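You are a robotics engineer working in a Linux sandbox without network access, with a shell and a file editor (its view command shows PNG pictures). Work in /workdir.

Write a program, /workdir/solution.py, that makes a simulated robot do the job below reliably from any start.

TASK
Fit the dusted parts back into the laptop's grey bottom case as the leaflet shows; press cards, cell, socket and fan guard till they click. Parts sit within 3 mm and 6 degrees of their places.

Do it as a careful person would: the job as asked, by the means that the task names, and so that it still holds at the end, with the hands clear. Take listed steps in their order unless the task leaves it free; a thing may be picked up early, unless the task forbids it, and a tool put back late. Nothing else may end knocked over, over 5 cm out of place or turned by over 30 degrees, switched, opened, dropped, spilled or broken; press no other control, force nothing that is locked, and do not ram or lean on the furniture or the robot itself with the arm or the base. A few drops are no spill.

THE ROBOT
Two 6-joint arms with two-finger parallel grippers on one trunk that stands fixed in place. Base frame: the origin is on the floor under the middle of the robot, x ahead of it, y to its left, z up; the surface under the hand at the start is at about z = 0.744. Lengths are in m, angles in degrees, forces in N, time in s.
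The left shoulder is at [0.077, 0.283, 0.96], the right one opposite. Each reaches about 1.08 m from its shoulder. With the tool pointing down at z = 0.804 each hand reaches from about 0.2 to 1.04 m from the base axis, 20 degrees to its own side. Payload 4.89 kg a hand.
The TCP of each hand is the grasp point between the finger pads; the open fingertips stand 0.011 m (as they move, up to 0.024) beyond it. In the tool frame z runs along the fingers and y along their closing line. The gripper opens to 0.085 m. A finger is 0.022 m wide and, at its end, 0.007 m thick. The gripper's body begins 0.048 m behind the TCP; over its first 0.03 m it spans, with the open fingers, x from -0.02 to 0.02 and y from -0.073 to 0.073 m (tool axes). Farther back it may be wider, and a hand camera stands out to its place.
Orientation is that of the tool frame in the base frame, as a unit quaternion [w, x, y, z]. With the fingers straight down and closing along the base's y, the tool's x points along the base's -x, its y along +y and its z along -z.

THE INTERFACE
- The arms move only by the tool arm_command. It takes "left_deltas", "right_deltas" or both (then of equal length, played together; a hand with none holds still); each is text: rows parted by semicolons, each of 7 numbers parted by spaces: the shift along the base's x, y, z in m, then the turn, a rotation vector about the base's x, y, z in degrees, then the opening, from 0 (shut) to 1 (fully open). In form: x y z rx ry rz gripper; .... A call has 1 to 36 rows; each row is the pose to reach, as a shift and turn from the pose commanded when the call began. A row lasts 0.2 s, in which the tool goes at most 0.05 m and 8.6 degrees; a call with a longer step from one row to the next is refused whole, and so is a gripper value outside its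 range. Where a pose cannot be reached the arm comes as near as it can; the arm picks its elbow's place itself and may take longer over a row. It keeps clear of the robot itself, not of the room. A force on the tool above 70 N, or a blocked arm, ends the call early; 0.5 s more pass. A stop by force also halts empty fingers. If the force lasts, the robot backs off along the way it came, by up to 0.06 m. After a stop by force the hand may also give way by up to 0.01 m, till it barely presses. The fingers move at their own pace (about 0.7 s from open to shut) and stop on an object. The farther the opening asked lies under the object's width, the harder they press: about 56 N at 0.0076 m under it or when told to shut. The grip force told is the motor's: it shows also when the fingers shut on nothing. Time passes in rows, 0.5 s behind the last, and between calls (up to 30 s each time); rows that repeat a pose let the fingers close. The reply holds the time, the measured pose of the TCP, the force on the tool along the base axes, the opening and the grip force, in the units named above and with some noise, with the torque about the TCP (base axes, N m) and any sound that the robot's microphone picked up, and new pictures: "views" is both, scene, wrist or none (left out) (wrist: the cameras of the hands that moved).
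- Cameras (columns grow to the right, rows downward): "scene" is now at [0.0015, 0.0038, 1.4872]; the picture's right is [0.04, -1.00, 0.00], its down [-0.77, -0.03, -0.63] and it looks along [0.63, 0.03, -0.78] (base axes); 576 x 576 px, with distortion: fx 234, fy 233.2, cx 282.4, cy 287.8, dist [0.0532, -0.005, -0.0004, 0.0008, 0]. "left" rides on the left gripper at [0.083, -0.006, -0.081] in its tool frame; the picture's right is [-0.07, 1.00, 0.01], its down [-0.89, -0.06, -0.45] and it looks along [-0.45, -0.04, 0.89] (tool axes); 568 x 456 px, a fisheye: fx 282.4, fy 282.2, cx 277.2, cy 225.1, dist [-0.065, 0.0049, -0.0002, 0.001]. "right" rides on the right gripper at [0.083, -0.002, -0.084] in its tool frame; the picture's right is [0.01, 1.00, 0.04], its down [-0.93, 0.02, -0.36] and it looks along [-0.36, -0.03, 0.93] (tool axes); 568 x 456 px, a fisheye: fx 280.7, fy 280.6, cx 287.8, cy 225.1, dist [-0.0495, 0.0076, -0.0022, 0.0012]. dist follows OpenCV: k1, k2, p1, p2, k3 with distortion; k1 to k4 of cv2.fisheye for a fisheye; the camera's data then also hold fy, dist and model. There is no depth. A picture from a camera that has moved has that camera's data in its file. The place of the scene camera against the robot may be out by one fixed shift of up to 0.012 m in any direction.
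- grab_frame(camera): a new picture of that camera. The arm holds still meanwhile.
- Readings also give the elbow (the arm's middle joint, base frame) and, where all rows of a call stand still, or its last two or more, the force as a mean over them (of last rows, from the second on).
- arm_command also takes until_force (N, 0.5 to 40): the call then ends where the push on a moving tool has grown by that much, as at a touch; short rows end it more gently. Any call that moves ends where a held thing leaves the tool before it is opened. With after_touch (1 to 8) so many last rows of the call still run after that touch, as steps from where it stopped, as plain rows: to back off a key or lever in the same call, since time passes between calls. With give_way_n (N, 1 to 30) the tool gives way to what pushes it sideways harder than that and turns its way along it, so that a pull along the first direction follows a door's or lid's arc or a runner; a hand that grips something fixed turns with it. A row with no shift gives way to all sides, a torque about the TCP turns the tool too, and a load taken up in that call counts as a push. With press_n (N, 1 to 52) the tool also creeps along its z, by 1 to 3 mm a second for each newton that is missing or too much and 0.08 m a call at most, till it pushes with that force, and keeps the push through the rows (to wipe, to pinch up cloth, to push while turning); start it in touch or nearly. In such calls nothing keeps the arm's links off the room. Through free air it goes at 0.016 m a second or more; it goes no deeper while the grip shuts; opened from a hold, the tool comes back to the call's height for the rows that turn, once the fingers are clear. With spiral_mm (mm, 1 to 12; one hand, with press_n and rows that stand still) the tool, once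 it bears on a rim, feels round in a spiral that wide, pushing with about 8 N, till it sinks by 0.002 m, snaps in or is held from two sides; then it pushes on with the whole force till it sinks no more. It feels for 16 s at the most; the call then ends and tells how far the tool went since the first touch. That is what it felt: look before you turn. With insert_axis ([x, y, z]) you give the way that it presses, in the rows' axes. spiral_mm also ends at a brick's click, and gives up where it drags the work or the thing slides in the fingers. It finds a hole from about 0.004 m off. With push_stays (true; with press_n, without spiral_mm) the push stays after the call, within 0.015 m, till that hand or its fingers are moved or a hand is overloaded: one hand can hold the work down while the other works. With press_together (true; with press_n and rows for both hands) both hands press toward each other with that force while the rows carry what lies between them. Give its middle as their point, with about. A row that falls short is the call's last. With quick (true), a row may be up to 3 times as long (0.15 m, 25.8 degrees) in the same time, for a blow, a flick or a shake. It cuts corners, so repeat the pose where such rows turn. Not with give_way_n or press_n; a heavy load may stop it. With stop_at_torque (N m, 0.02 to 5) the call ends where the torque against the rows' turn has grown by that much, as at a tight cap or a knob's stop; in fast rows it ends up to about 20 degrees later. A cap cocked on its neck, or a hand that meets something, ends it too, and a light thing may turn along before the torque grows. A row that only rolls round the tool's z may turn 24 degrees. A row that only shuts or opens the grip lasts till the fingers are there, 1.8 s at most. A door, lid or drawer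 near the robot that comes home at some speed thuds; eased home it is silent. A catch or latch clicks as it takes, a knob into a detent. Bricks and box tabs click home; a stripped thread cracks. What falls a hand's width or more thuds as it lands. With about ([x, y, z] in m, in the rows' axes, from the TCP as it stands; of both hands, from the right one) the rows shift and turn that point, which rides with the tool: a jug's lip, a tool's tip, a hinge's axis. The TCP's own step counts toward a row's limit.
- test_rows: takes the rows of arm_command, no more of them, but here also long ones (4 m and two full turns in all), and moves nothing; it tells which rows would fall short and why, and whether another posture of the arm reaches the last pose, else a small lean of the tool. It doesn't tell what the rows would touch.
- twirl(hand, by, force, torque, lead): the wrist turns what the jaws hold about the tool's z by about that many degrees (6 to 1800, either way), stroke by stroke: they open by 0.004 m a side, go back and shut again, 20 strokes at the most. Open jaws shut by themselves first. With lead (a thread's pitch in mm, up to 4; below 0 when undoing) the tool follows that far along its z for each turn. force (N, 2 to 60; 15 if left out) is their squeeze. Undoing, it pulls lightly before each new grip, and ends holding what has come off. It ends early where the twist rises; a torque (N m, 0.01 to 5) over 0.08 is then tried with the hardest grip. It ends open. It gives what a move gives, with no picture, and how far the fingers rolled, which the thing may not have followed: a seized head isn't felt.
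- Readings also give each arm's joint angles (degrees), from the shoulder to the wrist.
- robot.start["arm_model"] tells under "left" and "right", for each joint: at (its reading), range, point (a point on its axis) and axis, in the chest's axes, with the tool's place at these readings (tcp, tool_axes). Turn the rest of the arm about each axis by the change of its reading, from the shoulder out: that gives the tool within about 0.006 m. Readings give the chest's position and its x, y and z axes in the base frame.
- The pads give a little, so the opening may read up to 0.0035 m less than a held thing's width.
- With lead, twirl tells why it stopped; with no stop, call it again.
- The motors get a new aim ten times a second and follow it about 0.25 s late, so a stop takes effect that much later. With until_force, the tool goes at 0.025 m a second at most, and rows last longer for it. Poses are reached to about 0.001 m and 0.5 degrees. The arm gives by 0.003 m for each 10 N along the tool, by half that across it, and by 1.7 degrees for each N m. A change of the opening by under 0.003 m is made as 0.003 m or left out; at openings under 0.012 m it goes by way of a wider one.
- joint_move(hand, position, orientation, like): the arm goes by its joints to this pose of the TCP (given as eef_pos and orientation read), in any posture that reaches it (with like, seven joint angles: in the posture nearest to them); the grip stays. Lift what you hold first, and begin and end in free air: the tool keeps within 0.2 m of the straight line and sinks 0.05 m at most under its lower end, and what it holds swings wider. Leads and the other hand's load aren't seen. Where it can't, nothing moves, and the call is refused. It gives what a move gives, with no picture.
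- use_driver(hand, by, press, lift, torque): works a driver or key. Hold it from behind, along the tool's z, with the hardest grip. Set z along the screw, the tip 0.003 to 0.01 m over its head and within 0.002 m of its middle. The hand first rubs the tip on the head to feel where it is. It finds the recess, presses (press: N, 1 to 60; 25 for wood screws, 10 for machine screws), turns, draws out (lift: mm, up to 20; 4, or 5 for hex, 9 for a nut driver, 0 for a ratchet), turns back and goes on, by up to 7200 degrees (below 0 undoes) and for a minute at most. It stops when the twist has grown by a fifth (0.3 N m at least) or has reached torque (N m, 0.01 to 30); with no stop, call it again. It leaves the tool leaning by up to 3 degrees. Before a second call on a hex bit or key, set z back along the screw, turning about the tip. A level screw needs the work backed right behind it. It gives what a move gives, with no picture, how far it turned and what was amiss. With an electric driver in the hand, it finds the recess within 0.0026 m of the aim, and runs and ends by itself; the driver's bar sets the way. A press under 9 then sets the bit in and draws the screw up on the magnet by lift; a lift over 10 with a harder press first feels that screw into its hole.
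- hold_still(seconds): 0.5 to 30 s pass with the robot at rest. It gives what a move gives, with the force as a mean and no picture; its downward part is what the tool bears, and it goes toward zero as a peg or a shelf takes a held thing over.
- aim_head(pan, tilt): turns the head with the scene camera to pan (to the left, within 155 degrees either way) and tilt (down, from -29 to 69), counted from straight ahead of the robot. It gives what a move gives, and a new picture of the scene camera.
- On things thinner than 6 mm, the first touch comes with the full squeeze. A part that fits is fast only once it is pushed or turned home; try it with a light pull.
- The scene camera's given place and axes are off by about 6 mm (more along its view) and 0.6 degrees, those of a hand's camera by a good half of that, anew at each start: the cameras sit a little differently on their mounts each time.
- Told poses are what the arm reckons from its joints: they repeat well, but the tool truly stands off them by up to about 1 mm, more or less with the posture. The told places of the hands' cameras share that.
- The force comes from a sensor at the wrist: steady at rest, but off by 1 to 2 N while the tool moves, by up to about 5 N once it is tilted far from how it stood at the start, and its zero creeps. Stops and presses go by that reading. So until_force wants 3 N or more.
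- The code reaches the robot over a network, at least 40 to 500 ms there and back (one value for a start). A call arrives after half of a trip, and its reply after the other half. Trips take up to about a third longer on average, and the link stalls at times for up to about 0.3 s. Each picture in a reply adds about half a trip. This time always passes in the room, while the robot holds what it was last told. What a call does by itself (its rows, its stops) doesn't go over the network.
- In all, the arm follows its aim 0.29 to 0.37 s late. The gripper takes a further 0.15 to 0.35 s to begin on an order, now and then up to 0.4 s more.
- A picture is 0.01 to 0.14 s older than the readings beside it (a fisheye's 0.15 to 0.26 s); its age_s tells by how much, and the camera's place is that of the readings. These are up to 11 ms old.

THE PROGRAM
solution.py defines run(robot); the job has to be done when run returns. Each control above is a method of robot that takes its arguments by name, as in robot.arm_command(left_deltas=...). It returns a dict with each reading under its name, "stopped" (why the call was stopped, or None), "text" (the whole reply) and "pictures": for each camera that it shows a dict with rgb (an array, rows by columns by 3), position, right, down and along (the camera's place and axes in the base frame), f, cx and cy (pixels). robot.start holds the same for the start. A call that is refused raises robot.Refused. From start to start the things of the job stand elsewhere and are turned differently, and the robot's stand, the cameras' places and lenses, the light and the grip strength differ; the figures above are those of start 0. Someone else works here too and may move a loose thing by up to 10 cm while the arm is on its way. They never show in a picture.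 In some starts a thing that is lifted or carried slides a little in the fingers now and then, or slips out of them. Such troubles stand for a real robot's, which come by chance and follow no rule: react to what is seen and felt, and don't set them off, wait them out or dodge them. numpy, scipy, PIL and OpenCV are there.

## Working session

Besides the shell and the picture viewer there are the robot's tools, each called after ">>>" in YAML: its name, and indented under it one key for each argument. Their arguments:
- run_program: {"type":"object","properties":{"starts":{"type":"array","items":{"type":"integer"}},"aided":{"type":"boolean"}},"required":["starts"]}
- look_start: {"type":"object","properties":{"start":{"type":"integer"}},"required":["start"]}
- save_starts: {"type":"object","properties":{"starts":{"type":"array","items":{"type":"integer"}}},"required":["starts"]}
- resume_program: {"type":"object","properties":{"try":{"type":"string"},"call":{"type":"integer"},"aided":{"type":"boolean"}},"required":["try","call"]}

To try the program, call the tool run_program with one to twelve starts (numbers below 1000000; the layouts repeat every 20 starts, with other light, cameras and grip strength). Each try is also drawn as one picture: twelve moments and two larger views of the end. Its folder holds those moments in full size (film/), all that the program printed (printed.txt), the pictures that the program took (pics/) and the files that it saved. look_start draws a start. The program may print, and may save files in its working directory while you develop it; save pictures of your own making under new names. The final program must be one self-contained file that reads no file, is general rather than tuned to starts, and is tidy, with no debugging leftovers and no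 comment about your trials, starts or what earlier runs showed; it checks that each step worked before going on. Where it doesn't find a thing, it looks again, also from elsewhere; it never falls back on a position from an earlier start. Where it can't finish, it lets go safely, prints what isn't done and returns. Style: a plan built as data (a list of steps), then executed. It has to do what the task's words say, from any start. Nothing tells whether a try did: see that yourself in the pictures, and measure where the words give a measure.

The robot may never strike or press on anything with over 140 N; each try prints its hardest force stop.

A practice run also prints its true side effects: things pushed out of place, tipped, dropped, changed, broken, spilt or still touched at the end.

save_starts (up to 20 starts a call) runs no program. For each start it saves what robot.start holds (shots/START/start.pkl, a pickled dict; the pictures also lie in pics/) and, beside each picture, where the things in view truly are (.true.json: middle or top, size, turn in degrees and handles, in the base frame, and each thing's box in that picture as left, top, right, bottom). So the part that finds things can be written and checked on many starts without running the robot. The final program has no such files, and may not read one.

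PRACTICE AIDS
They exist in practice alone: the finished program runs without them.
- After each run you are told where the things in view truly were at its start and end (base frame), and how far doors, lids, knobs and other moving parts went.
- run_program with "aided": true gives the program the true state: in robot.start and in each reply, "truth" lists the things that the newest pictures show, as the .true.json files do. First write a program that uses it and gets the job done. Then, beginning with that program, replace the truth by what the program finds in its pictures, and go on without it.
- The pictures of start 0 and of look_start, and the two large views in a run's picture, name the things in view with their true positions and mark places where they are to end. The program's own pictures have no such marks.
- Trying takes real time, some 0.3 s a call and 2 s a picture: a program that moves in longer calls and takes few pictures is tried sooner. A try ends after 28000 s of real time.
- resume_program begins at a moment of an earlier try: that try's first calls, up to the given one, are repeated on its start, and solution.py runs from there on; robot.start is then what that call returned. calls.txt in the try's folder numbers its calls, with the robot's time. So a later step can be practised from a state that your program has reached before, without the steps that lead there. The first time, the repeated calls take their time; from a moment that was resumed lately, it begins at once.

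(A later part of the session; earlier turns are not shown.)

```bash
cd /workdir/src; cat p4_vision.py p5_arm.py p6_plan.py
```

```text
# ------------------------------------------------------------------------------------------ vision

def tone(rgb):
    """Log brightness and two log colour ratios; shadows change only the first."""
    mix = np.float32([[1 / 3, 1, -0.5], [1 / 3, -1, -0.5], [1 / 3, 0, 1]])
    return np.log(np.float32(rgb) + 15) @ mix


def sample(image, pixels):
    pixels = np.float32(pixels)
    return cv2.remap(image, pixels[..., 0], pixels[..., 1], cv2.INTER_LINEAR, borderMode=cv2.BORDER_REPLICATE)


class Lens:
    """What has been learnt about a camera: how it really sits, and its colour cast."""

    def __init__(self):
        self.mount = np.eye(4)
        self.gain = np.ones(3, np.float32)


class Picture:
    """hand is the pose of the tool that carries the camera; riders are the (shape, pose on the tool) in front of it."""

    def __init__(self, data, lens, hand=None, riders=()):
        self.rgb, self.lens, self.hand, self.riders = np.asarray(data["rgb"]), lens, hand, list(riders)
        self.fisheye = data.get("model") == "fisheye"
        self.focal = np.array([data["f"], data.get("fy", data["f"])])
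        self.middle = np.array([data["cx"], data["cy"]])
        self.dist = np.array(data.get("dist", np.zeros(5)), float)
        self.told = np.eye(4)
        self.told[:3, :3] = Rotation.from_matrix(np.array([data["right"], data["down"], data["along"]]).T).as_matrix()
        self.told[:3, 3] = np.array(data["position"]) * 1000

    @property
    def pose(self):
        return self.told @ self.lens.mount

    @property
    def eye(self):
        return self.pose[:3, 3]

    def in_tool_frame(self):
        other = copy.copy(self)
        other.told, other.hand = inv(self.hand) @ self.told, np.eye(4)
        return other

    def project(self, points):
        local, k = apply(inv(self.pose), points), self.dist
        if self.fisheye:
            out = np.hypot(local[..., 0], local[..., 1]) + 1e-9
            angle = np.arctan2(out, local[..., 2])
            flat = local[..., :2] * (angle * np.polyval([*k[::-1], 1], angle ** 2) / out)[..., None]
        else:
            flat = np.clip(local[..., :2] / np.maximum(local[..., 2:], 1), -2, 2)
            flat = flat * np.polyval([k[4], k[1], k[0], 1], norm(flat) ** 2)[..., None]
        return flat * self.focal + self.middle

    def inside(self, pixels):
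        size = np.array(self.rgb.shape[1::-1])
        framed = np.all((pixels > 4) & (pixels < size - 5), -1)
        return framed & (norm(pixels - self.middle) < 0.47 * size[0]) if self.fisheye else framed

    def shows(self, points, covers=()):
        """Which points are in the picture, and not behind the fingers or the other (shape, pose) covers."""
        shown = self.inside(self.project(points))
        for shape, pose in [*((shape, self.hand @ pose) for shape, pose in self.riders), *covers]:
            eye, local = apply(inv(pose), self.eye), apply(inv(pose), points)
            near = shown & (norm(np.cross(unit(local - eye), eye)) < shape.extent)
            if near.any():
                shown[near] = shape.cast(eye, local[near])[0] > norm(local[near] - eye)
        return shown

    def smoothed(self, blur):
        return cv2.GaussianBlur(np.float32(self.rgb), (0, 0), blur) * self.lens.gain

    @cached_property
    def image(self):
        return self.smoothed(0.6)

    def tones(self, points):
        return tone(sample(self.image, self.project(points)[None])[0])

    def flattened(self, places):
        """The picture as it falls on a grid of places, and which of them show."""
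        coarse = places[2::4, 2::4]
        shown = np.uint8(self.shows(coarse.reshape(-1, 3))).reshape(coarse.shape[:2])
        shrink = norm(places[0, 1] - places[0, 0]) * self.focal[0] / (self.eye[2] - places[0, 0, 2])
        image = sample(self.smoothed(max(0.3, 0.3 * shrink)), self.project(places))
        return image, cv2.resize(shown, places.shape[1::-1]) > 0


def level_grid(pose, size, pitch):
    x, y = (np.arange(-side / 2, side / 2, pitch) for side in np.broadcast_to(size, 2))
    return apply(pose, np.dstack(np.broadcast_arrays(x, y[:, None], 0)))


def likeness(tones, colour, shade=0.25):
    """From 0 to 1: how well tones go with the colours of these numbers, allowing for shade and gloss."""
    wanted = tone(RGB)[colour]
    hue, seen = wanted[..., 1:], tones[..., 1:]
    fullness = np.clip(np.sum(seen * hue, -1) / (np.sum(hue * hue, -1) + 1e-6), 0.6, 1.4)
    hue_error = norm(seen - fullness[..., None] * hue) / (0.14 + 0.1 * norm(hue))
    light_error = np.maximum(abs(tones[..., 0] - wanted[..., 0]) - shade, 0) / 0.4
    return np.exp(-0.5 * (hue_error ** 2 + light_error ** 2))


class Overview:
    """A view from straight above, stitched from pictures, in which to search for shapes."""

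    def __init__(self, pictures, pose, size, pitch):
        self.pictures, self.pose, self.pitch = pictures, pose, pitch
        self.places = level_grid(pose, size, pitch)
        total, weights = 0, 1e-30
        for picture in pictures:
            image, shown = picture.flattened(self.places)
            weight = (shown * unit(picture.eye - self.places)[..., 2] ** 40)[..., None]
            total, weights = total + weight * image, weights + weight
        shown = cv2.erode(np.uint8(weights > 1e-25), np.ones((3, 3)))
        self.image = np.float32(total / weights)
        tones = tone(self.image)
        self.colours = [None] + [np.float32(likeness(tones, colour) * shown) for colour in range(1, len(NAMES))]
        slopes = cv2.Scharr(tones, -1, 1, 0, scale=1 / 16) + 1j * cv2.Scharr(tones, -1, 0, 1, scale=1 / 16)
        grain = shown * np.sum(slopes ** 2, 2) / (np.sum(abs(slopes) ** 2, 2) + 0.15 ** 2)
        self.edges = []
        for heading in np.arange(12) * np.pi / 12:
            match = np.float32(np.maximum(-(grain * np.exp(-2j * heading)).real, 0) ** 2)
            self.edges.append((match + 2 * cv2.dilate(match, np.ones((3, 3)))) / 3)

    def search(self, shape, count=4):
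        """The likeliest level poses of the shape, as (score, pose), the best first. Bare tray round it counts in favour."""
        points, colours = shape.patches
        rim, ways = shape.edge_points[shape.outline], shape.edge_ways[shape.outline]
        margin, span = int(norm(shape.surround).max() / self.pitch) + 2, shape.radius / self.pitch
        stride = 1 if span < 14 else 2
        rows, columns = self.places.shape[:2]
        colour_maps = {colour: np.pad(self.colours[colour], margin) for colour in (*set(colours), BARE_TRAY)}
        edge_maps = [np.pad(edges, margin) for edges in self.edges]

        def summed(layers, places):
            total = np.zeros(self.places[::stride, ::stride].shape[:2], np.float32)
            for layer, (x, y, _) in zip(layers, np.round(places / self.pitch).astype(int) + margin):
                total += layer[y:y + rows:stride, x:x + columns:stride]
            return total / len(places)

        def share(colour, places):
            return summed(itertools.repeat(colour_maps[colour]), places)

        found = []
        for yaw in np.linspace(0, 360, 4 * max(6, round(span / 2 + 1)), endpoint=False):
            headings = np.round((np.degrees(np.arctan2(ways[:, 1], ways[:, 0])) + yaw) / 15).astype(int) % 12
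            turn = frame(yaw=yaw)
            score = np.sqrt(summed([edge_maps[heading] for heading in headings], apply(turn, rim)))
            score *= 0.8 + 0.2 * share(BARE_TRAY, apply(turn, shape.surround))
            for colour in set(colours):
                score *= (share(colour, apply(turn, points[colours == colour])) + 0.02) ** float(np.mean(colours == colour) / 2)
            for _ in range(count):
                _, best, _, (column, row) = cv2.minMaxLoc(score)
                found.append((best, self.places[row * stride, column * stride], yaw))
                cv2.circle(score, (column, row), int(span / stride / 2) + 1, 0, -1)
        chosen = []
        for score, place, yaw in sorted(found, key=lambda entry: -entry[0]):
            if all(norm(place - other) > shape.radius / 2 or abs(wrap((yaw - turn) * shape.folds)) > 50 * shape.folds
                   for _, other, turn in chosen) and len(chosen) < count:
                chosen.append((score, place, yaw))
        face = np.median(points[:, 2])
        return [(score, raised(frame(*place, yaw + yaw_of(self.pose)), -face)) for score, place, yaw in chosen]


def edge_candidates(picture, shape, pose, reach, covers):
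    """Looks across each visible edge sample for the picture's three best edges within reach (pixels).

    Gives their distances and strengths, and how each distance answers to a nudge of the pose.
    """
    among = np.flatnonzero(picture.shows(apply(pose, shape.edge_points), covers))
    if len(among):
        among, across, change = shape.edges_seen(apply(inv(pose), picture.eye), among)
    if not len(among):
        return np.zeros((0, 3)), np.zeros((0, 3)), np.zeros((0, 6)), among
    points = shape.edge_points[among]
    pixels = picture.project(apply(pose, points))
    flow = np.stack([picture.project(apply(pose, points + 0.1 * axis)) - pixels for axis in np.eye(3)], -1) * 10
    along = unit(np.einsum("nij,nj->ni", flow, shape.edge_ways[among]))
    normal = along[:, ::-1] * (1, -1)
    normal *= np.sign(np.einsum("ni,nij,nj->n", normal, flow, across))[:, None]
    shift = np.einsum("ni,nij->nj", normal, flow)

    steps = np.arange(-np.ceil(reach) - 1, np.ceil(reach) + 1.1, 0.5)
    line = pixels[:, None] + steps[:, None] * normal[:, None]
    profile = sum(sample(picture.image, line + side * along[:, None]) for side in (-1.3, 0, 1.3)) / 3
    slope = profile[:, 2:] - profile[:, :-2]
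    signed = np.einsum("nsc,nc->ns", slope, unit(np.nan_to_num(change)))
    response = np.where((norm(change) > 55)[:, None], signed, norm(slope))
    before, here, after = response[:, :-2], response[:, 1:-1], response[:, 2:]
    peak = np.where((here > before) & (here >= after) & (here > 0), here, 0)
    place = steps[2:-2] + 0.25 * (after - before) / np.maximum(2 * here - before - after, 1e-6)
    best = np.argsort(-peak, 1)[:, :3]
    peak, place = np.take_along_axis(peak, best, 1), np.take_along_axis(place, best, 1)
    faint = 5 + 0.05 * profile.mean((1, 2))[:, None]
    strength = peak ** 2 / (peak ** 2 + faint ** 2) * np.sqrt(peak / (peak[:, :1] + 1e-6))
    return np.where(peak > 0, place, 0), strength, np.c_[shift, np.radians(np.cross(points, shift))], among


def fit(shape, pose, pictures, doubt, reach=6.0, covers=(), pivot=None):
    """Fits the shape's edges to the pictures. doubt is how far off the pose may be, per axis of its own or of a pivot.

    Gives the pose, the share of the visible edge samples that lie on an edge, and their number.
    """
    expected, pivot = pose, np.eye(4) if pivot is None else inv(pose) @ pivot
    leverage = np.array([offset(pivot, step @ pivot) for step in nudge(np.eye(6))]) / doubt
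    stiffness = leverage @ leverage.T
    for reach in (reach, (reach + 3) / 2.5, 2.5):
        found = [edge_candidates(picture, shape, pose, reach, covers)[:3] for picture in pictures]
        place, strength, answer = (np.vstack(column) for column in zip(*found))
        if len(place) < 8:
            return pose, 0.0, len(place)
        change, strain = np.zeros(6), offset(expected, pose)
        for spread in np.geomspace(reach / 2, max(reach / 6, 0.55), 8):
            belief = strength * np.exp(-0.5 * ((place - (answer @ change)[:, None]) / spread) ** 2)
            belief /= (belief.sum(1, keepdims=True) + 0.4) * spread ** 2 * max(1, len(place) / 60)
            change = np.linalg.solve((answer.T * belief.sum(1)) @ answer + stiffness,
                                     answer.T @ (belief * place).sum(1) - stiffness @ strain)
        pose = pose @ nudge(change)
    agreement = strength * np.exp(-0.5 * ((place - (answer @ change)[:, None]) / 0.7) ** 2)
    return pose, float(agreement.max(1).mean()), len(place)


def best_fit(fits):
    return max(fits, key=lambda result: result[1])


def colour_match(shape, pose, pictures):
    """From 0 to 1: how well the pictures show all of the shape's colours at this pose."""
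    points, colours = apply(pose, shape.patches[0]), shape.patches[1]
    matches = []
    for picture in pictures:
        tones = picture.tones(points)
        tones[:, 0] -= np.clip(np.median((tones - tone(RGB)[colours])[:, 0]), -0.6, 0.3)
        matches.append(likeness(tones, colours))
    kinds, counts = np.unique(colours, return_counts=True)
    best = [np.mean(np.array(matches)[:, colours == kind], 1).max() for kind in kinds]
    return float(np.exp(np.average(np.log(np.maximum(best, 0.02)), weights=counts + counts.mean())))


def measure(shape, rough, pictures, steep=False):
    """The pose of a part that the first picture shows about here, however high and aslant it lies."""
    ray = rough[:3, 3] - pictures[0].eye
    slants = ring(17, 6) + ring(34, 8) if steep else [(0, 0)] + ring(8, 4) * int(shape.radius > 33)
    heights = (-6, 0, 6) if shape.radius < 100 else (-4, 4, 12, 20)
    starts = [frame(*ray * height / ray[2]) @ rough @ frame(0, 0, 0, 0, *slant) for height in heights for slant in slants]
    fits = sorted((fit(shape, start, pictures, (5, 5, 5, 6, 6, 8), 6 + shape.radius / 20) for start in starts),
                  key=lambda result: -result[1])
    free = best_fit(fit(shape, pose, pictures, (5, 5, 5, 6, 6, 8), 4) for pose, _, _ in fits[:3])
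    level = fit(shape, levelled(free[0]), pictures, (5, 5, 5, 0.2, 0.2, 8), 4)
    return level if level[1] > free[1] - 0.025 else free


def calibrate(pictures, spot, size=300, pitch=0.5):
    """Finds how a camera really sits on its hand: rays from two pictures to the same speck must meet."""
    lens, specks, pairs = pictures[0].lens, [], []
    places = level_grid(frame(*spot), size, pitch)
    sift = cv2.SIFT_create(900, contrastThreshold=0.012, enable_precise_upscale=True)
    for picture in pictures:
        image, shown = picture.flattened(places)
        keys, looks = sift.detectAndCompute(np.uint8(np.sqrt(np.clip(image.mean(2), 0, 255) * 255)), np.uint8(shown))
        specks.append((places[0, 0] + pitch * np.reshape([(*key.pt, 0) for key in keys], (-1, 3)), looks))
    for (i, (first, first_looks)), (j, (second, second_looks)) in itertools.combinations(enumerate(specks), 2):
        if min(len(first), len(second)) > 10 and norm(pictures[i].eye - pictures[j].eye) > 25:
            matches = [(best.distance, best.queryIdx, best.trainIdx)
                       for best, rival in cv2.BFMatcher().knnMatch(first_looks, second_looks, k=2)
                       if best.distance < 0.7 * rival.distance]
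            pairs += [(i, j, *first[a], *second[b]) for _, a, b in sorted(matches) if norm(first[a] - second[b]) < 25][:80]
    if len(pairs) < 100:
        return False
    pairs = np.array(pairs)
    told = np.array([picture.told for picture in pictures])[pairs[:, :2].astype(int)]
    poses = told @ lens.mount
    rays = unit(np.einsum("nkij,nki->nkj", poses[..., :3, :3], pairs[:, 2:].reshape(-1, 2, 3) - poses[..., :3, 3]))

    def gaps(mount):
        poses = told @ nudge(mount)
        ways = np.einsum("nkij,nkj->nki", poses[..., :3, :3], rays)
        return np.sum(unit(np.cross(ways[:, 0], ways[:, 1])) * (poses[:, 0, :3, 3] - poses[:, 1, :3, 3]), 1)

    rough = least_squares(gaps, np.zeros(6), loss="soft_l1", f_scale=0.3)
    result = least_squares(gaps, rough.x, loss="cauchy", f_scale=0.15)
    lens.mount = nudge(result.x)
    return np.median(abs(result.fun)) < 0.6


# -------------------------------------------------------------------------------------------- arms

HAND_LENGTH = 242.3
WRIST_OFFSET = 99.7
Posture = namedtuple("Posture", "spare_length heading roll wrist_height")


class Trouble(Exception):
    """Something didn't go as it should."""


def twist_and_swing(pose):
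    """Splits a tool orientation into a turn about the vertical and the lean that is left."""
    turn = Rotation.from_matrix(pose[:3, :3] @ DOWN[:3, :3])
    twist = np.degrees(2 * np.arctan2(*turn.as_quat()[2:]))
    return wrap(twist), (Rotation.from_euler("z", -twist, degrees=True) * turn).as_rotvec(degrees=True)


class Arm:
    def __init__(self, robot, side):
        self.robot, self.side, self.lens = robot, side, Lens()
        self.floor = None       # the height of the case's floor, as this arm reckons it
        self.clicked = False
        self.note(robot.start)
        self.opening = min(self.width, WIDE)
        self.camera = apply(inv(self.pose), self.picture().eye)
        model = robot.start["arm_model"][side]
        joints, across = np.array(model["point"]) * 1000, np.array(model["axis"][1])
        self.base = joints[0] + np.array(robot.start["chest position"]) * 1000
        self.length = norm(np.cross(np.diff(joints[2:5], axis=0), across)).sum()
        self.sidestep = (joints[6] - joints[0]) @ across

    def note(self, reply):
        self.reply = reply
        self.pose = np.eye(4)
        self.pose[:3, :3] = Rotation.from_quat(np.roll(reply[self.side + "_orientation"], -1)).as_matrix()
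        self.pose[:3, 3] = np.array(reply[self.side + "_eef_pos"]) * 1000
        self.width = reply[self.side + "_gripper_width"] * 1000
        self.force = np.array(reply[self.side + "_wrist_force"])
        self.holding = reply[self.side + "_finger_force"] > 8 and self.width > 1
        self.clicked |= any(sound in str(reply.get("heard")) for sound in ("snap", "click"))

    def posture(self, pose):
        wrist = pose[:3, 3] - HAND_LENGTH * pose[:3, 2] - self.base
        heading = np.arctan2(wrist[1], wrist[0]) - np.arcsin(np.clip(self.sidestep / norm(wrist[:2]), -1, 1))
        across = np.array([-np.sin(heading), np.cos(heading), 0])
        back = unit(np.cross(across, pose[:3, 2]))
        wrist += WRIST_OFFSET * back - (wrist @ across) * across
        roll = np.arctan2(*(back @ pose[:3, 1::-1]))
        return Posture(self.length - norm(wrist), np.degrees(heading), np.degrees(roll), self.base[2] + wrist[2])

    def reaches(self, pose, spare=7):
        posture = self.posture(pose)
        return spare < posture.spare_length < 550 and abs(posture.roll) < 171

    def eased(self, pose, pivot):
        """The pose, leaned back about a point if that brings it within reach."""
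        facing = frame(*pivot, self.posture(pose).heading)
        options = (facing @ frame(pitch=-back) @ inv(facing) @ pose for back in range(12))
        return next((option for option in options if self.reaches(raised(option, 20), 5)), pose)

    def way(self, start, end):
        """The start as place, twist and swing, and their change up to the end, turning the way the wrist can go."""
        ends = []
        for pose in (start, end):
            (twist, swing), posture = twist_and_swing(pose), self.posture(pose)
            joints = posture.heading + posture.roll
            ends.append(np.r_[pose[:3, 3], joints + wrap(twist - joints), swing])
        return ends[0], ends[1] - ends[0]

    def path(self, start, end, stride):
        first, change = self.way(start, end)
        count = int(max(norm(change[:3]) / stride, np.hypot(change[3], 1.2 * norm(change[4:])) / 7.6)) + 1
        steps = np.linspace(first, first + change, count + 1)[1:]
        return [frame(*step[:4]) @ nudge([0, 0, 0, *step[4:]]) @ DOWN for step in steps]

    def move(self, *targets, opening=None, stride=45, rest=0, **options):
        """Goes through the poses and rests so many rows. Gives why it was stopped, or None.

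        The rows count from the measured pose, so each move makes up for the error that the last one left.
        """
        self.opening = self.opening if opening is None else float(np.clip(opening, 0, WIDE))
        origin = self.pose
        stops = [origin, *(targets or [origin])]
        poses = [pose for leg in zip(stops, stops[1:]) for pose in self.path(*leg, stride)] + stops[-1:] * rest
        while poses:
            rows = []
            while poses and len(rows) < 36 and (not rows or norm(rows[-1][3:6]) < 150):
                goal = poses.pop(0)
                turn = Rotation.from_matrix(goal[:3, :3] @ origin[:3, :3].T).as_rotvec(degrees=True)
                rows.append(np.r_[(goal - origin)[:3, 3] / 1000, turn, self.opening / WIDE])
            text = "; ".join(" ".join(f"{value:.6f}" for value in row) for row in rows)
            try:
                self.note(self.robot.arm_command(**{self.side + "_deltas": text}, **options))
            except self.robot.Refused as refusal:
                raise Trouble(refusal) from refusal
            if self.reply["stopped"]:
                return self.reply["stopped"]
            origin = goal
        return None

    def picture(self):
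        data = self.robot.grab_frame(camera=self.side)["pictures"][self.side]
        return Picture(data, self.lens, self.pose, [(gripper_shape(self.width), np.eye(4))])

    def viewpoints(self, spot, height, twist, lean, slant):
        """Poses with the camera this high over a spot, and how far each strays from what is asked."""
        ahead = height * np.tan(np.radians(slant))
        bearing = np.degrees(np.arctan2(*(spot - self.base)[1::-1]))
        for back, turn in itertools.product(range(0, 45, 4), (0, 20, -20, 60, -60, 100, -100, 140, -140)):
            pose = (frame(*spot, bearing, -back) @ frame(yaw=twist + turn - bearing)
                    @ frame(-ahead, 0, height, pitch=-lean) @ DOWN @ frame(*-self.camera))
            yield raised(pose, max(0, spot[2] + 55 - pose[2, 3])), back + abs(turn) / 5

    def hull(self, opening):
        """The outermost points of the hand, in the tool frame."""
        return np.vstack([corners((0, 0, fingertip(opening)), FINGER_WIDTH, opening + 14),
                          corners((0, 0, -48), 40, 146), corners((0, 0, -78), 75, 75),
                          corners((0, 0, -HAND_LENGTH), 110, 110), corners(self.camera + (0, 0, 10), 50, 50)])

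    def park(self):
        rest = frame(*self.base + (390, np.sign(self.base[1]) * 130, 40), np.clip(twist_and_swing(self.pose)[0], -100, 100))
        self.move(raised(self.pose, 15), rest @ DOWN)


# -------------------------------------------------------------------------------------------- plan

@dataclass(frozen=True)
class Step:
    part: Part
    host: Shape
    seat: tuple             # where the part's origin belongs on the host
    slack: float = 3.2      # if it stands higher than this, it has come down on a pin or a bracket
    loose: bool = False     # whether it lies open to the end, with nothing to keep it there

    @property
    def in_case(self):
        return (PLAN[0].in_case if self.host is MAINBOARD else np.eye(4)) @ frame(*self.seat)

    def sits(self, pose, seat, leeway=1.0):
        """Whether the part at this pose is down in the seat."""
        off, hull = offset(seat, pose), self.part.hull
        high = (apply(inv(seat) @ pose, hull) - hull)[:, 2].max()
        askew = abs(off[5]) * (self.part.folds < 8) / np.clip(110 / self.part.radius, 2.5, 4.5)
        return max(norm(off[:2]) / 2.2, askew, high / self.slack) < leeway


PLAN = [
    Step(MAINBOARD, CASE, (12, 50, 2.1)),
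    Step(PROCESSOR, MAINBOARD, (-55, 22, 3.6), slack=2.6),
    Step(FAN, CASE, (-124, 52, 0.5)),
    Step(GUARD, CASE, (-124, 52, 6.5)),
    Step(PIPE, MAINBOARD, (-101.4, 23, -1), loose=True),
    Step(MEMORY, MAINBOARD, (22, 32, 3.6)),
    Step(MEMORY, MAINBOARD, (22, -24, 3.6)),
    Step(CELL, MAINBOARD, (79, 37, 3.2)),
    Step(FLASH, MAINBOARD, (79, -24, 3.6)),
    Step(WIRELESS, MAINBOARD, (-72, -32, 3.6)),
    Step(SOCKET, CASE, (141, 93, 0)),
    Step(PORTS, CASE, (137, 36, 2.1), loose=True),
    Step(DISK, CASE, (105, -50, 0), loose=True),
    Step(BATTERY, CASE, (-54, -49, 0), loose=True),
    Step(SPEAKER, CASE, (-112, -97, 0.6), loose=True),
    Step(SPEAKER, CASE, (112, -99, 0.6), loose=True),
]
```

```bash
cd /workdir/src; cat p7_job.py
```

```text
# --------------------------------------------------------------------------------------------- job

ATTEMPTS = 10
CLEARANCE = 27.0                # the height over the case's floor at which things are carried
STOPOVER = (-22, -57, 0)        # a flat place in the case, to take a new grip on a part
CALIBRATION_VIEWS = [(40, 22, 250, 0), (120, -8, 230, -70), (120, 22, 290, -40), (40, -8, 290, -80),
                     (-40, 22, 220, -70), (-120, -8, 290, -40), (-120, 22, 230, -40), (-40, -8, 250, 0)]
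SIDE_VIEWS = [(65, 0, 0), (40, 45, 0), (40, -45, 0), (0, 55, 0), (0, -55, 0), (-45, 0, 0)]
FEELERS = [(0, 0)] + ring(1.3, 6)[::2] + ring(1.3, 6)[1::2]


class Ground:
    """How high things stand on the bench and what colour they are, as far as that is known."""
    PITCH, REACH = 0.5, 700

    def __init__(self, case, fitted):
        self.case = case
        self.heights = np.full((int(2 * self.REACH / self.PITCH) + 1,) * 2, TABLE_TOP, np.float32)
        self.colours = np.zeros(self.heights.shape, np.uint8)
        things = [(FITTINGS, np.eye(4)), (CASE, np.eye(4)), *((step.part, step.in_case) for step in fitted)]
        tops = [(apply(pose, np.insert(solid.outline, 2, solid.top, 1)), NAMES.index(solid.colour))
                for shape, pose in things for solid in shape.solids]
        for top, colour in sorted(tops, key=lambda entry: entry[0][0, 2]):
            cv2.fillConvexPoly(self.heights, self.cells(top), top[0, 2])
            cv2.fillConvexPoly(self.colours, self.cells(top), colour)

    def cells(self, places):
        return np.int32((np.clip(places[..., :2], -self.REACH, self.REACH) + self.REACH) / self.PITCH + 0.5)

    def at(self, places):
        cells = self.cells(places)
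        return self.heights[cells[..., 1], cells[..., 0]]

    def overlap(self, points):
        """How far the points have to rise to be clear of everything."""
        places = apply(inv(self.case), points)
        return max(0.0, np.max(self.at(places) - places[:, 2]))

    def rules_out(self, shape, pose, depth=np.inf):
        """Whether all of the shape's colours are there without it, or it would be sunk in by more than this depth."""
        (points, colours), pose = shape.patches, inv(self.case) @ pose
        columns, rows = self.cells(apply(pose, points)).T
        alike = norm(RGB[self.colours[rows, columns]] - RGB[colours]) < 60
        return (all(alike[colours == colour].mean() > 0.5 for colour in set(colours))
                or self.heights[rows, columns].min() - pose[2, 3] > depth)

    def resting(self, part, pose):
        return raised(pose, self.overlap(apply(pose, part.hull)))

    def add_foam(self, sighting):
        """Takes whatever else shows on the tray round a part, or holds it up, for one of the foam blocks."""
        x, y, z = (inv(self.case) @ sighting.pose)[:3, 3]
        places = level_grid(frame(x, y, z), min(2 * sighting.part.radius + 40, 130), 1)
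        points, picture = apply(self.case, places.reshape(-1, 3)), sighting.picture
        strange = likeness(picture.tones(points), BARE_TRAY, shade=0.9) < 0.45
        strange[strange] = picture.shows(points[strange], [(sighting.part, sighting.pose)])
        strange = cv2.morphologyEx(np.uint8(strange).reshape(places.shape[:2]), cv2.MORPH_OPEN, np.ones((3, 3)))
        beneath = np.all(abs(places - (x, y, z)) < 9, -1) & (0 < z < FOAM_TOP)
        for cell in self.cells(places[((strange > 0) | beneath) & (self.at(places) == TRAY_FLOOR)]):
            cv2.circle(self.heights, cell, 1, z if 0 < z < FOAM_TOP else FOAM_TOP, -1)


@dataclass
class Sighting:
    part: Part
    pose: np.ndarray
    picture: Picture
    in_view: bool = True    # else it was only glimpsed at a picture's edge


@dataclass
class Hold:
    """One way for an arm to hold a part on its way to a goal."""
    arm: Arm
    grip: Grip
    lean: float
    taking: np.ndarray      # the tool's pose on the part as it lies
    carrying: np.ndarray    # the same once the fingers have turned the part square to them
    goal: np.ndarray
    short: float            # how much too high the fingers will come down on something when they take it
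    stand: float            # the same at the goal


class Job:
    def __init__(self, robot):
        self.robot = robot
        self.arms = [Arm(robot, "left"), Arm(robot, "right")]
        self.case = None
        self.views = {}
        self.done = []
        self.board_lifted = False
        self.last_seen = None   # where the part in work was last
        self.snags = []         # tool poses that didn't work out for it

    # Moving about

    def use(self, arm):
        if arm is not self.arm:
            self.arm.park()
            self.arm = arm
            self.case[2, 3] = arm.floor or self.case[2, 3]

    def intrusion(self, points):
        """How far the points reach into the room that the leaflet may take behind the case."""
        _, back, up = apply(inv(self.case), points).T
        return max(0.0, np.max(back - 145 - 0.55 * up))

    def aloft(self, pose, hull, least=0.0):
        return raised(pose, max(least, self.case[2, 3] + CLEARANCE - apply(pose, hull)[:, 2].min()))

    def travel(self, target, hull, **options):
        """Takes the hand to a pose, over the parts and in front of the leaflet."""
        arm, poses = self.arm, []
        ends = self.aloft(arm.pose, hull), self.aloft(target, hull)
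        route = arm.path(*ends, 0.9 * options.get("stride", 45))
        allowances = np.linspace(*(self.intrusion(apply(end, hull)) for end in ends), len(route) + 1)
        for pose, allowed in zip(route[:-1], allowances[1:]):
            pose = frame(*self.case[:3, 1] * min(0, allowed - self.intrusion(apply(pose, hull)))) @ self.aloft(pose, hull)
            inward = unit((arm.base - pose[:3, 3]) * (1, 1, 0))
            poses.append(frame(*inward * max(0, 5 - arm.posture(pose).spare_length) * 1.2) @ pose)
        stopped = arm.move(ends[0], *poses, ends[1], target, **options)
        if stopped:
            raise Trouble(stopped)
        if norm(offset(target, arm.pose)) > 12:
            self.snags.append(target)
            raise Trouble("the arm didn't get there")

    def look(self, spot, height, turn=None, lean=0, slant=10):
        """A picture from this high over a spot. At turn 0 the camera is on the robot's side of the hand."""
        arm, hull = self.arm, self.arm.hull(WIDE)
        twist = twist_and_swing(arm.pose)[0] if turn is None else yaw_of(self.case) + 90 + turn
        options = [(stray + 3 * self.intrusion(apply(pose, hull)), pose)
                   for pose, stray in arm.viewpoints(spot, height, twist, lean, slant) if arm.reaches(pose, 15)]
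        if not options:
            raise Trouble(f"the {arm.side} camera can't get there")
        self.travel(cheapest(options), hull, opening=WIDE, rest=3)
        return arm.picture()

    def approach(self, goal, hull, **options):
        """Ends above the goal, with one picture from there and one from beside it."""
        over, pictures = self.aloft(goal, hull, 18), []
        sides = [frame(*apply(frame(yaw=twist_and_swing(over)[0]), shift)) @ over for shift in SIDE_VIEWS]
        beside = min(sides, key=lambda pose: self.intrusion(apply(pose, hull)) + 1e3 * (not self.arm.reaches(pose)))
        for pose in (beside, over):
            self.travel(pose, hull, rest=3, **options)
            pictures.append(self.arm.picture())
        return pictures

    # Finding things

    def fitted_besides(self, shape):
        return [(step.part, self.case @ step.in_case) for step in self.done if step.part is not shape]

    def seat(self, step, pictures, covers=()):
        """Where the part belongs, by pictures of its host. The case may have slid since it was last seen."""
        known = self.case @ step.in_case @ inv(frame(*step.seat))
        covers = [*covers, *self.fitted_besides(step.host)]
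        doubt = 3, 3, 0.1, 0.02, 0.02, 1.5
        seen, score, _ = fit(step.host, known, pictures, doubt, 8, covers)
        if score < 0.45:
            seen, score, _ = best_fit(fit(step.host, known @ frame(x, y), pictures, doubt, 10, covers)
                                      for x, y in itertools.product((0, -7, 7), repeat=2))
        if score < 0.45 and step.host is MAINBOARD:
            lifted, better, _ = best_fit(fit(MAINBOARD, raised(known, height), pictures, (3, 3, 3, 2, 2, 1.5), 8, covers)
                                         for height in (0, 3, 6))
            if better > score + 0.08:
                seen, score, self.board_lifted = lifted, better, not PLAN[0].sits(lifted, known)
        if score < 0.3:
            raise Trouble(f"the {step.host.name} isn't where it was")
        x, y, _, _, _, turn = offset(self.case, seen @ inv(known) @ self.case)
        self.case = self.case @ frame(x, y, 0, turn)
        return seen @ frame(*step.seat)

    def survey(self, arm, wider=0):
        self.use(arm)
        side = -np.sign(arm.base[1])
        self.views[arm] = [self.look(apply(self.case, (side * x, y, 0)), 230, 0, slant=5)
                           for x, y in ((80, 50), (80, -150 - wider), (330 + wider, -150 - wider), (330 + wider, 50))]
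        return self.views[arm]

    def find_tray(self):
        for pan in (None, 0, 30, -30):
            reply = self.robot.start if pan is None else self.robot.aim_head(pan=pan, tilt=42)
            scene = Picture(reply["pictures"]["scene"], Lens())
            score, pose = Overview([scene], frame(800, 0, 750, -90), (1500, 800), 6).search(TRAY)[0]
            if score > 0.4:
                return pose
        raise Trouble("the tray isn't to be seen")

    def prepare(self):
        """Finds the case, and learns how each hand's camera sits."""
        self.case = self.find_tray()
        for arm in self.arms[::-1]:
            side = -np.sign(arm.base[1])
            pictures = self.survey(arm) + [self.look(apply(self.case, (side * x, y, 10)), 160, turn, lean, 10 + lean)
                                           for turn, lean, x, y in CALIBRATION_VIEWS]
            calibrate(pictures, apply(self.case, (side * 250, -40, 10)), 340, 0.55)
            grey = np.median(pictures[0].flattened(level_grid(self.case, 150, 4))[0], (0, 1))
            arm.lens.gain = np.float32(grey.mean() / grey)
            self.find_case(pictures[:2])

    def find_case(self, pictures):
        """Measures the case, then touches its floor to tie the camera's heights to the fingertips."""
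        arm = self.arm
        found = Overview(pictures, self.case, (480, 380), 2).search(CASE)
        rough = next((pose for _, pose in found if abs(wrap(yaw_of(pose) - yaw_of(self.case))) < 30), self.case)
        self.case, score, _ = best_fit(fit(CASE, raised(rough, height), pictures, (5, 5, 8, 0.02, 0.02, 2), 10)
                                       for height in range(-20, 21, 8))
        if score < 0.35:
            raise Trouble("the case isn't to be seen")
        touch = Grip((-20, -55, 0), 0, 30).tool()
        pictures = pictures[:1] + self.approach(self.case @ touch, arm.hull(30), opening=30)
        self.case = levelled(fit(CASE, self.case, pictures, (3, 3, 3, 0.02, 0.02, 1))[0])
        arm.move(raised(self.case @ touch, 5))
        if arm.move(raised(self.case @ touch, -4), stride=0.8, until_force=3):
            error = np.clip((arm.pose - self.case @ touch)[2, 3], -2, 2)
            arm.lens.mount = frame(*pictures[-1].told[2, :3] * error) @ arm.lens.mount
            self.case = raised(self.case, error)
        arm.floor = self.case[2, 3]

    def candidates(self, step, faces, overview, count):
        """The likeliest (face, pose) of the part, other than where something else is already fitted."""
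        taken = [self.case @ other.in_case for other in self.done if other.seat[:2] != step.seat[:2]]
        ground = Ground(self.case, self.done)
        found = [(score, face, pose) for face in faces for score, pose in overview.search(face, count + 8)
                 if all(norm((pose - place)[:2, 3]) > 10 for place in taken) and not ground.rules_out(face, pose)]
        return [entry[1:] for entry in sorted(found, key=lambda entry: -entry[0])[:count]]

    def inspect(self, step, faces, place):
        """Takes a close look for the part round this place. Gives a Sighting, or None."""
        size, spot = step.part.radius, np.r_[place[:2, 3], self.case[2, 3] + 6]
        self.use(min(self.arms, key=lambda arm: norm(arm.base - spot) - 150 * (arm is self.arm)))
        pictures = [self.look(spot, 130 + 0.7 * size, slant=slant) for slant in (3, 28)]
        overview = Overview(pictures, frame(*spot), 2 * size + 130, np.clip(size / 35, 0.8, 2))
        found = [entry for face in faces for entry in self.candidates(step, [face], overview, 3)]
        ground, best, sighting = Ground(self.case, self.done), 0.0, None
        for steep, (face, rough) in itertools.product((False, True), found):
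            if steep and best > 0.1:
                break
            pose, edges, _ = measure(face, rough, pictures, steep)
            margin = edges * np.sqrt(colour_match(face, pose, pictures)) - face.least - tilt_of(pose) / 500 * bool(face.roll)
            in_view = all(picture.shows(apply(pose, face.patches[0])).mean() > 0.45 for picture in pictures)
            margin *= 1 if in_view else 0.1
            if margin > best and not ground.rules_out(face, pose, 3.5) and (face.test is None or face.test(pose, pictures)):
                best, sighting = margin, Sighting(face, pose, pictures[0], in_view)
        return sighting

    def way_round(self, part, pose):
        """Looks at the part's sides from two opposite corners for its mark."""
        corner = (yaw_of(pose) - yaw_of(self.case)) % 90
        pictures = [self.look(pose[:3, 3], 140, corner + turn, slant=42) for turn in (45, -135)]

        def lightness(option):
            points = apply(option, part.mark)
            picture = max(pictures, key=lambda picture: unit(picture.eye - points.mean(0)) @ option[:3, 1])
            return np.percentile(picture.tones(points)[:, 0], 30)

        return max((pose @ frame(yaw=360 * n / part.folds) for n in range(part.folds)), key=lightness)

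    def places_to_look(self, step):
        """Where the part may be, the likeliest first, each with the faces that it may show there."""
        upright, every = [step.part], [step.part, *step.part.fallen]
        if self.last_seen is not None:
            yield every, self.last_seen
            spot = np.r_[self.last_seen[:2, 3], self.case[2, 3] + 6]
            nearby = Overview([self.look(spot, 240, slant=0)], frame(*spot), 420, 1.3)
            yield from ((every, pose) for _, pose in self.candidates(step, every, nearby, 3))
        for wider, faces, count in ((None, upright, 2), (0, upright, 3), (None, every, 3), (90, every, 5)):
            if wider is not None:
                for arm in sorted(self.arms, key=lambda arm: arm is not self.arm):
                    self.survey(arm, wider)
            bench = Overview(sum(self.views.values(), []), self.case @ frame(0, -40, 6), (1140, 570), 1.5)
            faces = faces if self.last_seen is None else every
            yield from ((faces, pose) for _, pose in self.candidates(step, faces, bench, count))

    def find(self, step):
        for faces, place in self.places_to_look(step):
            sighting = self.inspect(step, faces, place)
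            if sighting and not sighting.in_view:
                sighting = self.inspect(step, faces, sighting.pose)
            if sighting and sighting.in_view:
                if sighting.part.mark is not None:
                    sighting.pose = self.way_round(sighting.part, sighting.pose)
                self.last_seen = sighting.pose
                return sighting
        return None

    # Choosing a hold

    def awkwardness(self, arm, tool, opening):
        """What speaks against working with the tool at this pose; infinite if the arm can't."""
        camera_height = apply(tool, arm.camera)[2] - self.case[2, 3]
        if camera_height < 36 or tool[2, 2] > -0.2 or not arm.reaches(raised(tool, 30)):
            return np.inf
        if arm.posture(tool).wrist_height < self.case[2, 3] + 95:
            return np.inf
        cost = np.interp(camera_height, (36, 50, 100), (60, 25, 0)) + self.intrusion(apply(tool, arm.hull(opening))) / 3
        for snag in self.snags:
            apart, leaned = norm((tool - snag)[:2, 3]), norm((tool - snag)[:3, 2])
            if apart < 40 and abs(tool[:3, 1] @ snag[:3, 1]) > 0.9:
                cost += 10 + 40 * np.exp(-(apart / 7) ** 2 - (leaned / 0.3) ** 2)
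        return cost

    def best_hold(self, sighting, goal, ground, lowest, best):
        """The hold that best suits both where the part lies and the goal, as (cost, hold), unless the one given costs less."""
        part, pose = sighting.part, sighting.pose
        turns = range(0, 360, 360 // part.folds) if part.mark is None else [0]
        ways = [(grip.cost + 0.7 * max(abs(lean) - grip.lean, 3 * (grip.lean - abs(lean))) + 6 * abs(cant) + 5 * abs(share),
                 grip, lean, share * grip.play, cant)
                for grip in part.grips for lean in range(-60, 61, 4) for cant in (0, -3, 3, -6, 6)
                for share in ((0, -0.5, 0.5, -1, 1) if grip.play else (0,))]
        for least, grip, lean, slide, cant in sorted(ways, key=lambda way: way[0]):
            if least >= lowest:
                break
            square, canted = grip.tool(lean, slide), grip.tool(lean, slide, cant)
            if abs((goal @ square)[2, 1]) > 0.2:
                continue
            stand = ground.overlap(apply(goal @ square, hand_room(grip.width, RELEASE_GAP)))
            for taking in (frame(yaw=turn) @ canted for turn in turns):
                short = ground.overlap(apply(pose @ taking, hand_room(grip.width, FINGER_GAP)))
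                cramped = least + 5 * stand + 8 * short + 70 * (short > grip.spare_depth(lean) - 0.3)
                for arm, flip in itertools.product(self.arms, (frame(), frame(yaw=180))) if cramped < lowest else ():
                    ends = pose @ taking @ flip, raised(goal @ square @ flip, stand)
                    cost = cramped + 3 * (arm is not self.arm) + sum(self.awkwardness(arm, end, grip.width) for end in ends)
                    if cost < lowest:
                        cost += (norm(arm.way(arm.pose, ends[0])[1]) + norm(arm.way(*ends)[1])) / 100
                    if cost < lowest:
                        best, lowest = Hold(arm, grip, lean, taking @ flip, square @ flip, goal, short, stand), cost
        return lowest, best

    def choose(self, sighting, seat):
        """How to take the part: to its seat if that goes well, else to the stopover, rolling it if it has fallen over."""
        part, ground = sighting.part, Ground(self.case, self.done)
        ground.add_foam(sighting)
        stopover = self.case @ frame(*STOPOVER)
        rolled = (ground.resting(part, stopover @ frame(yaw=yaw, roll=part.roll)) for yaw in range(0, 360, 30))
        cost, hold = np.inf, None
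        for goal in rolled if part.roll else [seat]:
            cost, hold = self.best_hold(sighting, goal, ground, cost, hold)
        if norm((stopover - sighting.pose)[:2, 3]) > 20:
            cost, hold = self.best_hold(sighting, ground.resting(part, stopover), ground, cost - 50, hold)
        if hold is None:
            raise Trouble("it is out of reach")
        return hold

    # Handling a part

    def pick(self, sighting, hold):
        """Grips the part and lifts it. Gives its pose on the tool."""
        arm, width, pose = hold.arm, hold.grip.width, sighting.pose
        self.use(arm)
        pictures = self.approach(pose @ hold.taking, arm.hull(width + FINGER_GAP), opening=width + FINGER_GAP)
        pose, score, _ = fit(sighting.part, pose, pictures, (1.5, 1.5, 1, 0.7, 0.7, 3), 7)
        if score < 0.45:
            raise Trouble("it has been moved")
        goal = pose @ hold.taking
        self.snags.append(goal)
        arm.move(pose @ raised(hold.taking, 14))
        for _ in range(3):
            if arm.move(goal, stride=2.5, until_force=4) or (arm.pose - goal)[2, 3] < 0.6:
                break
        if (arm.pose - goal)[2, 3] > max(hold.grip.spare_depth(hold.lean), hold.short + 1.2):
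            raise Trouble("something is in the fingers' way")
        arm.move(opening=width - 7)
        if not (arm.holding and -3.6 < arm.width - width < 1.5):
            raise Trouble("the fingers missed it")
        error = offset(goal, arm.pose) * (1, 0, 1, 0, 1, 0)
        if arm.move(raised(arm.pose, 15), stride=5, until_force=15) or not arm.holding:
            raise Trouble("it didn't come up")
        self.snags.pop()
        return inv(hold.carrying @ nudge(error))

    def in_hand(self, part, hold, held, pictures):
        """The part's pose on the tool. It may have slid, sunk or swung between the fingers."""
        pictures, tip = [picture.in_tool_frame() for picture in pictures], frame(z=fingertip(hold.grip.width))
        sag = 2 if part.radius > 60 else 0.7
        pose, score, count = fit(part, held, pictures, (0.7, 0.25, 0.25, sag, 2 * sag, 0.7), 6, pivot=tip)
        if score < 0.5 or norm(offset(held, pose) / (1, 1, 1, 2, 2, 2)) > 1:
            slips = [tip @ frame(x, 0, z, 0, swing) @ inv(tip) for x in (0, -4, 4) for z in (0, 2) for swing in (0, -12, 12)]
            other = best_fit(fit(part, slip @ held, pictures, (3, 0.25, 1.5, sag, 6, 0.7), 8, pivot=tip) for slip in slips)
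            pose, score, count = other if other[1] > score + 0.06 else (pose, score, count)
        if score < 0.3 and count > 50:
            raise Trouble("it has shifted in the fingers")
        return pose

    def lower(self, goal):
        """Comes straight down towards the goal till something is touched. Tells how high over it that was."""
        if not self.arm.move(raised(goal, 10), stride=5, until_force=6):
            self.arm.move(raised(goal, -3), stride=1.3, until_force=4)
        return (self.arm.pose - goal)[2, 3]

    def place(self, step, hold, held, hull):
        """Sets the part into its seat, feeling round for it where it comes down on a pin or bracket."""
        arm, seat, stops = hold.arm, hold.goal, []
        for feelers in (FEELERS[:1], FEELERS):
            pictures = self.approach(arm.eased(seat @ inv(held), seat[:3, 3]), hull, stride=30)
            held = self.in_hand(step.part, hold, held, pictures)
            for picture in pictures:
                picture.riders.append((step.part, held))
            seat = self.seat(step, pictures)
            goal = arm.eased(seat @ inv(held), seat[:3, 3])
            for shift in feelers:
                height = self.lower(frame(*shift) @ goal)
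                if height < max(step.slack, hold.stand + 1.5) or not arm.holding:
                    return
                stops.append((height, frame(*shift) @ goal))
                arm.move(raised(arm.pose, 4))
        self.lower(cheapest(stops))

    def set_down(self):
        """Lowers what the hand holds till it is borne by something."""
        arm = self.arm
        if arm.holding:
            arm.move(raised(arm.pose, self.case[2, 3] + TABLE_TOP - arm.pose[2, 3]), stride=2, until_force=4)

    def let_go(self):
        self.arm.move(opening=self.arm.width + RELEASE_GAP)
        self.arm.move(raised(self.arm.pose, 18), stride=6)

    def transfer(self, step, sighting):
        """Moves the part. If it went to its seat, gives the tool's pose on it, else None."""
        seat = self.case @ step.in_case
        hold = self.choose(sighting, seat)
        held = self.pick(sighting, hold)
        hull = np.vstack([hold.arm.hull(hold.grip.width), apply(held, sighting.part.hull)])
        for arm in self.arms:
            arm.clicked = False
        try:
            if hold.goal is seat:
                self.place(step, hold, held, hull)
            else:
                self.travel(self.aloft(hold.goal @ inv(held), hull), hull, stride=30)
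                self.set_down()
        finally:
            self.last_seen = hold.arm.pose @ held
        self.let_go()
        return hold.carrying if hold.goal is seat else None

    def check(self, step, tool):
        """Looks at the part in its seat. Gives its pose and the seat's."""
        part, expected = step.part, self.case @ step.in_case
        pictures = self.approach(expected @ tool, self.arm.hull(WIDE), opening=WIDE)
        seat = self.seat(step, pictures, [(part, expected)])
        pose, score, _ = fit(part, seat, pictures, (3, 3, 3, 3, 3, 4), 7)
        if score < 0.5:
            pose, score, _ = measure(part, seat, pictures)
        if score < 0.42:
            raise Trouble("it isn't in its seat")
        return pose, seat

    def touch(self, places, pose):
        """Sets the fingertips down on a part, at the one of its places that is easiest to reach."""
        options = []
        for arm, grip, flip, lean in itertools.product(self.arms, places, (0, 180), range(-20, 21, 4)):
            goal = levelled(pose) @ grip.tool(lean) @ frame(yaw=flip)
            effort = abs(lean) + 8 * (arm is not self.arm) + norm(arm.way(arm.pose, goal)[1]) / 100
            options.append((effort + self.awkwardness(arm, goal, grip.width) / 2, (arm, grip, goal)))
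        arm, grip, goal = cheapest(options)
        self.use(arm)
        self.travel(raised(goal, 6), arm.hull(grip.width), opening=grip.width, rest=2)
        arm.move(raised(goal, -9), stride=2, until_force=4)

    def bed_board(self):
        """Rubs the mainboard back down over its pins if it has been seen to stand on one."""
        if self.board_lifted:
            self.board_lifted = False
            self.touch([Grip(HEAT_SINK, 90)], raised(self.case @ PLAN[0].in_case, 6))
            circles = ring(2, 8) + ring(3.5, 12) + [(0, 0)]
            self.arm.move(*(frame(*shift) @ self.arm.pose for shift in circles), press_n=7)
            self.arm.move(raised(self.arm.pose, 18), stride=6)

    def press(self, part, pose):
        """Pushes down on the part, harder bit by bit, till it clicks."""
        self.touch(part.press, pose)
        arm, pushed = self.arm, np.zeros(3)
        while not arm.clicked and arm.force[2] < 55 and pushed[2] > -40:
            push = np.r_[np.clip(arm.force[:2] * 0.15, -1, 1), -3 if arm.force[2] < 42 else -1.5]
            pushed += push
            stopped = arm.move(frame(*push) @ arm.pose)
            if stopped and "left the tool" not in stopped:
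                break
        arm.move(frame(*-pushed) @ arm.pose, frame(*-pushed) @ raised(arm.pose, 12), stride=8)

    def clicked(self):
        return any(arm.clicked for arm in self.arms)

    def finish(self, step, tool):
        """Checks the part in its seat, and presses it home if it is one that clicks."""
        if step.part.press and self.clicked():
            return
        pose, seat = self.check(step, tool)
        if not step.sits(pose, seat, 1.5 if step.part.press else 1):
            raise Trouble("it doesn't sit right")
        if step.part.press:
            self.press(step.part, pose)
            if not self.clicked():
                raise Trouble("it didn't click")

    def attempt(self, step, sighting):
        """One go at bringing the part home. Tells whether it is."""
        upright = sighting.part is step.part
        if upright and not step.part.press and step.sits(sighting.pose, self.case @ step.in_case):
            return True
        tool = self.transfer(step, sighting)
        if tool is not None:
            self.finish(step, tool)
        return tool is not None

    def carry_out(self, step):
        self.last_seen, self.snags = None, []
        if step in self.done:
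            self.done.remove(step)
            self.last_seen = self.case @ step.in_case
        for _ in range(ATTEMPTS):
            try:
                self.bed_board()
                sighting = self.find(step)
                if sighting is None:
                    print(f"The {step.part.name} isn't to be seen.")
                    break
                if self.attempt(step, sighting):
                    self.done.append(step)
                    return
            except Trouble as trouble:
                print(f"The {step.part.name}: {trouble}.")
                self.set_down()
                self.let_go()
        raise Trouble(f"the {step.part.name} couldn't be fitted")

    def review(self):
        """Looks over the finished case. Gives the steps whose parts no longer seem to sit right."""
        pictures = [self.look(spot, 180, 0) for spot in apply(self.case, corners((0, -10, 0), 200, 110))]
        doubtful = []
        for step in (step for step in PLAN if step.loose):
            seat = self.seat(step, pictures)
            pose, score, _ = fit(step.part, seat, pictures, (3, 3, 3, 3, 3, 4), 7, self.fitted_besides(step.part))
            if score < 0.35 or not step.sits(pose, seat, 1.35):
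                doubtful.append(step)
        self.bed_board()
        return doubtful


def run(robot):
    job = Job(robot)
    try:
        job.prepare()
        for step in PLAN:
            job.carry_out(step)
        for step in job.review():
            job.carry_out(step)
    except Trouble as trouble:
        print(f"Stopped: {trouble}. Not fitted:", ", ".join(step.part.name for step in PLAN if step not in job.done))
    job.arm.park()
```

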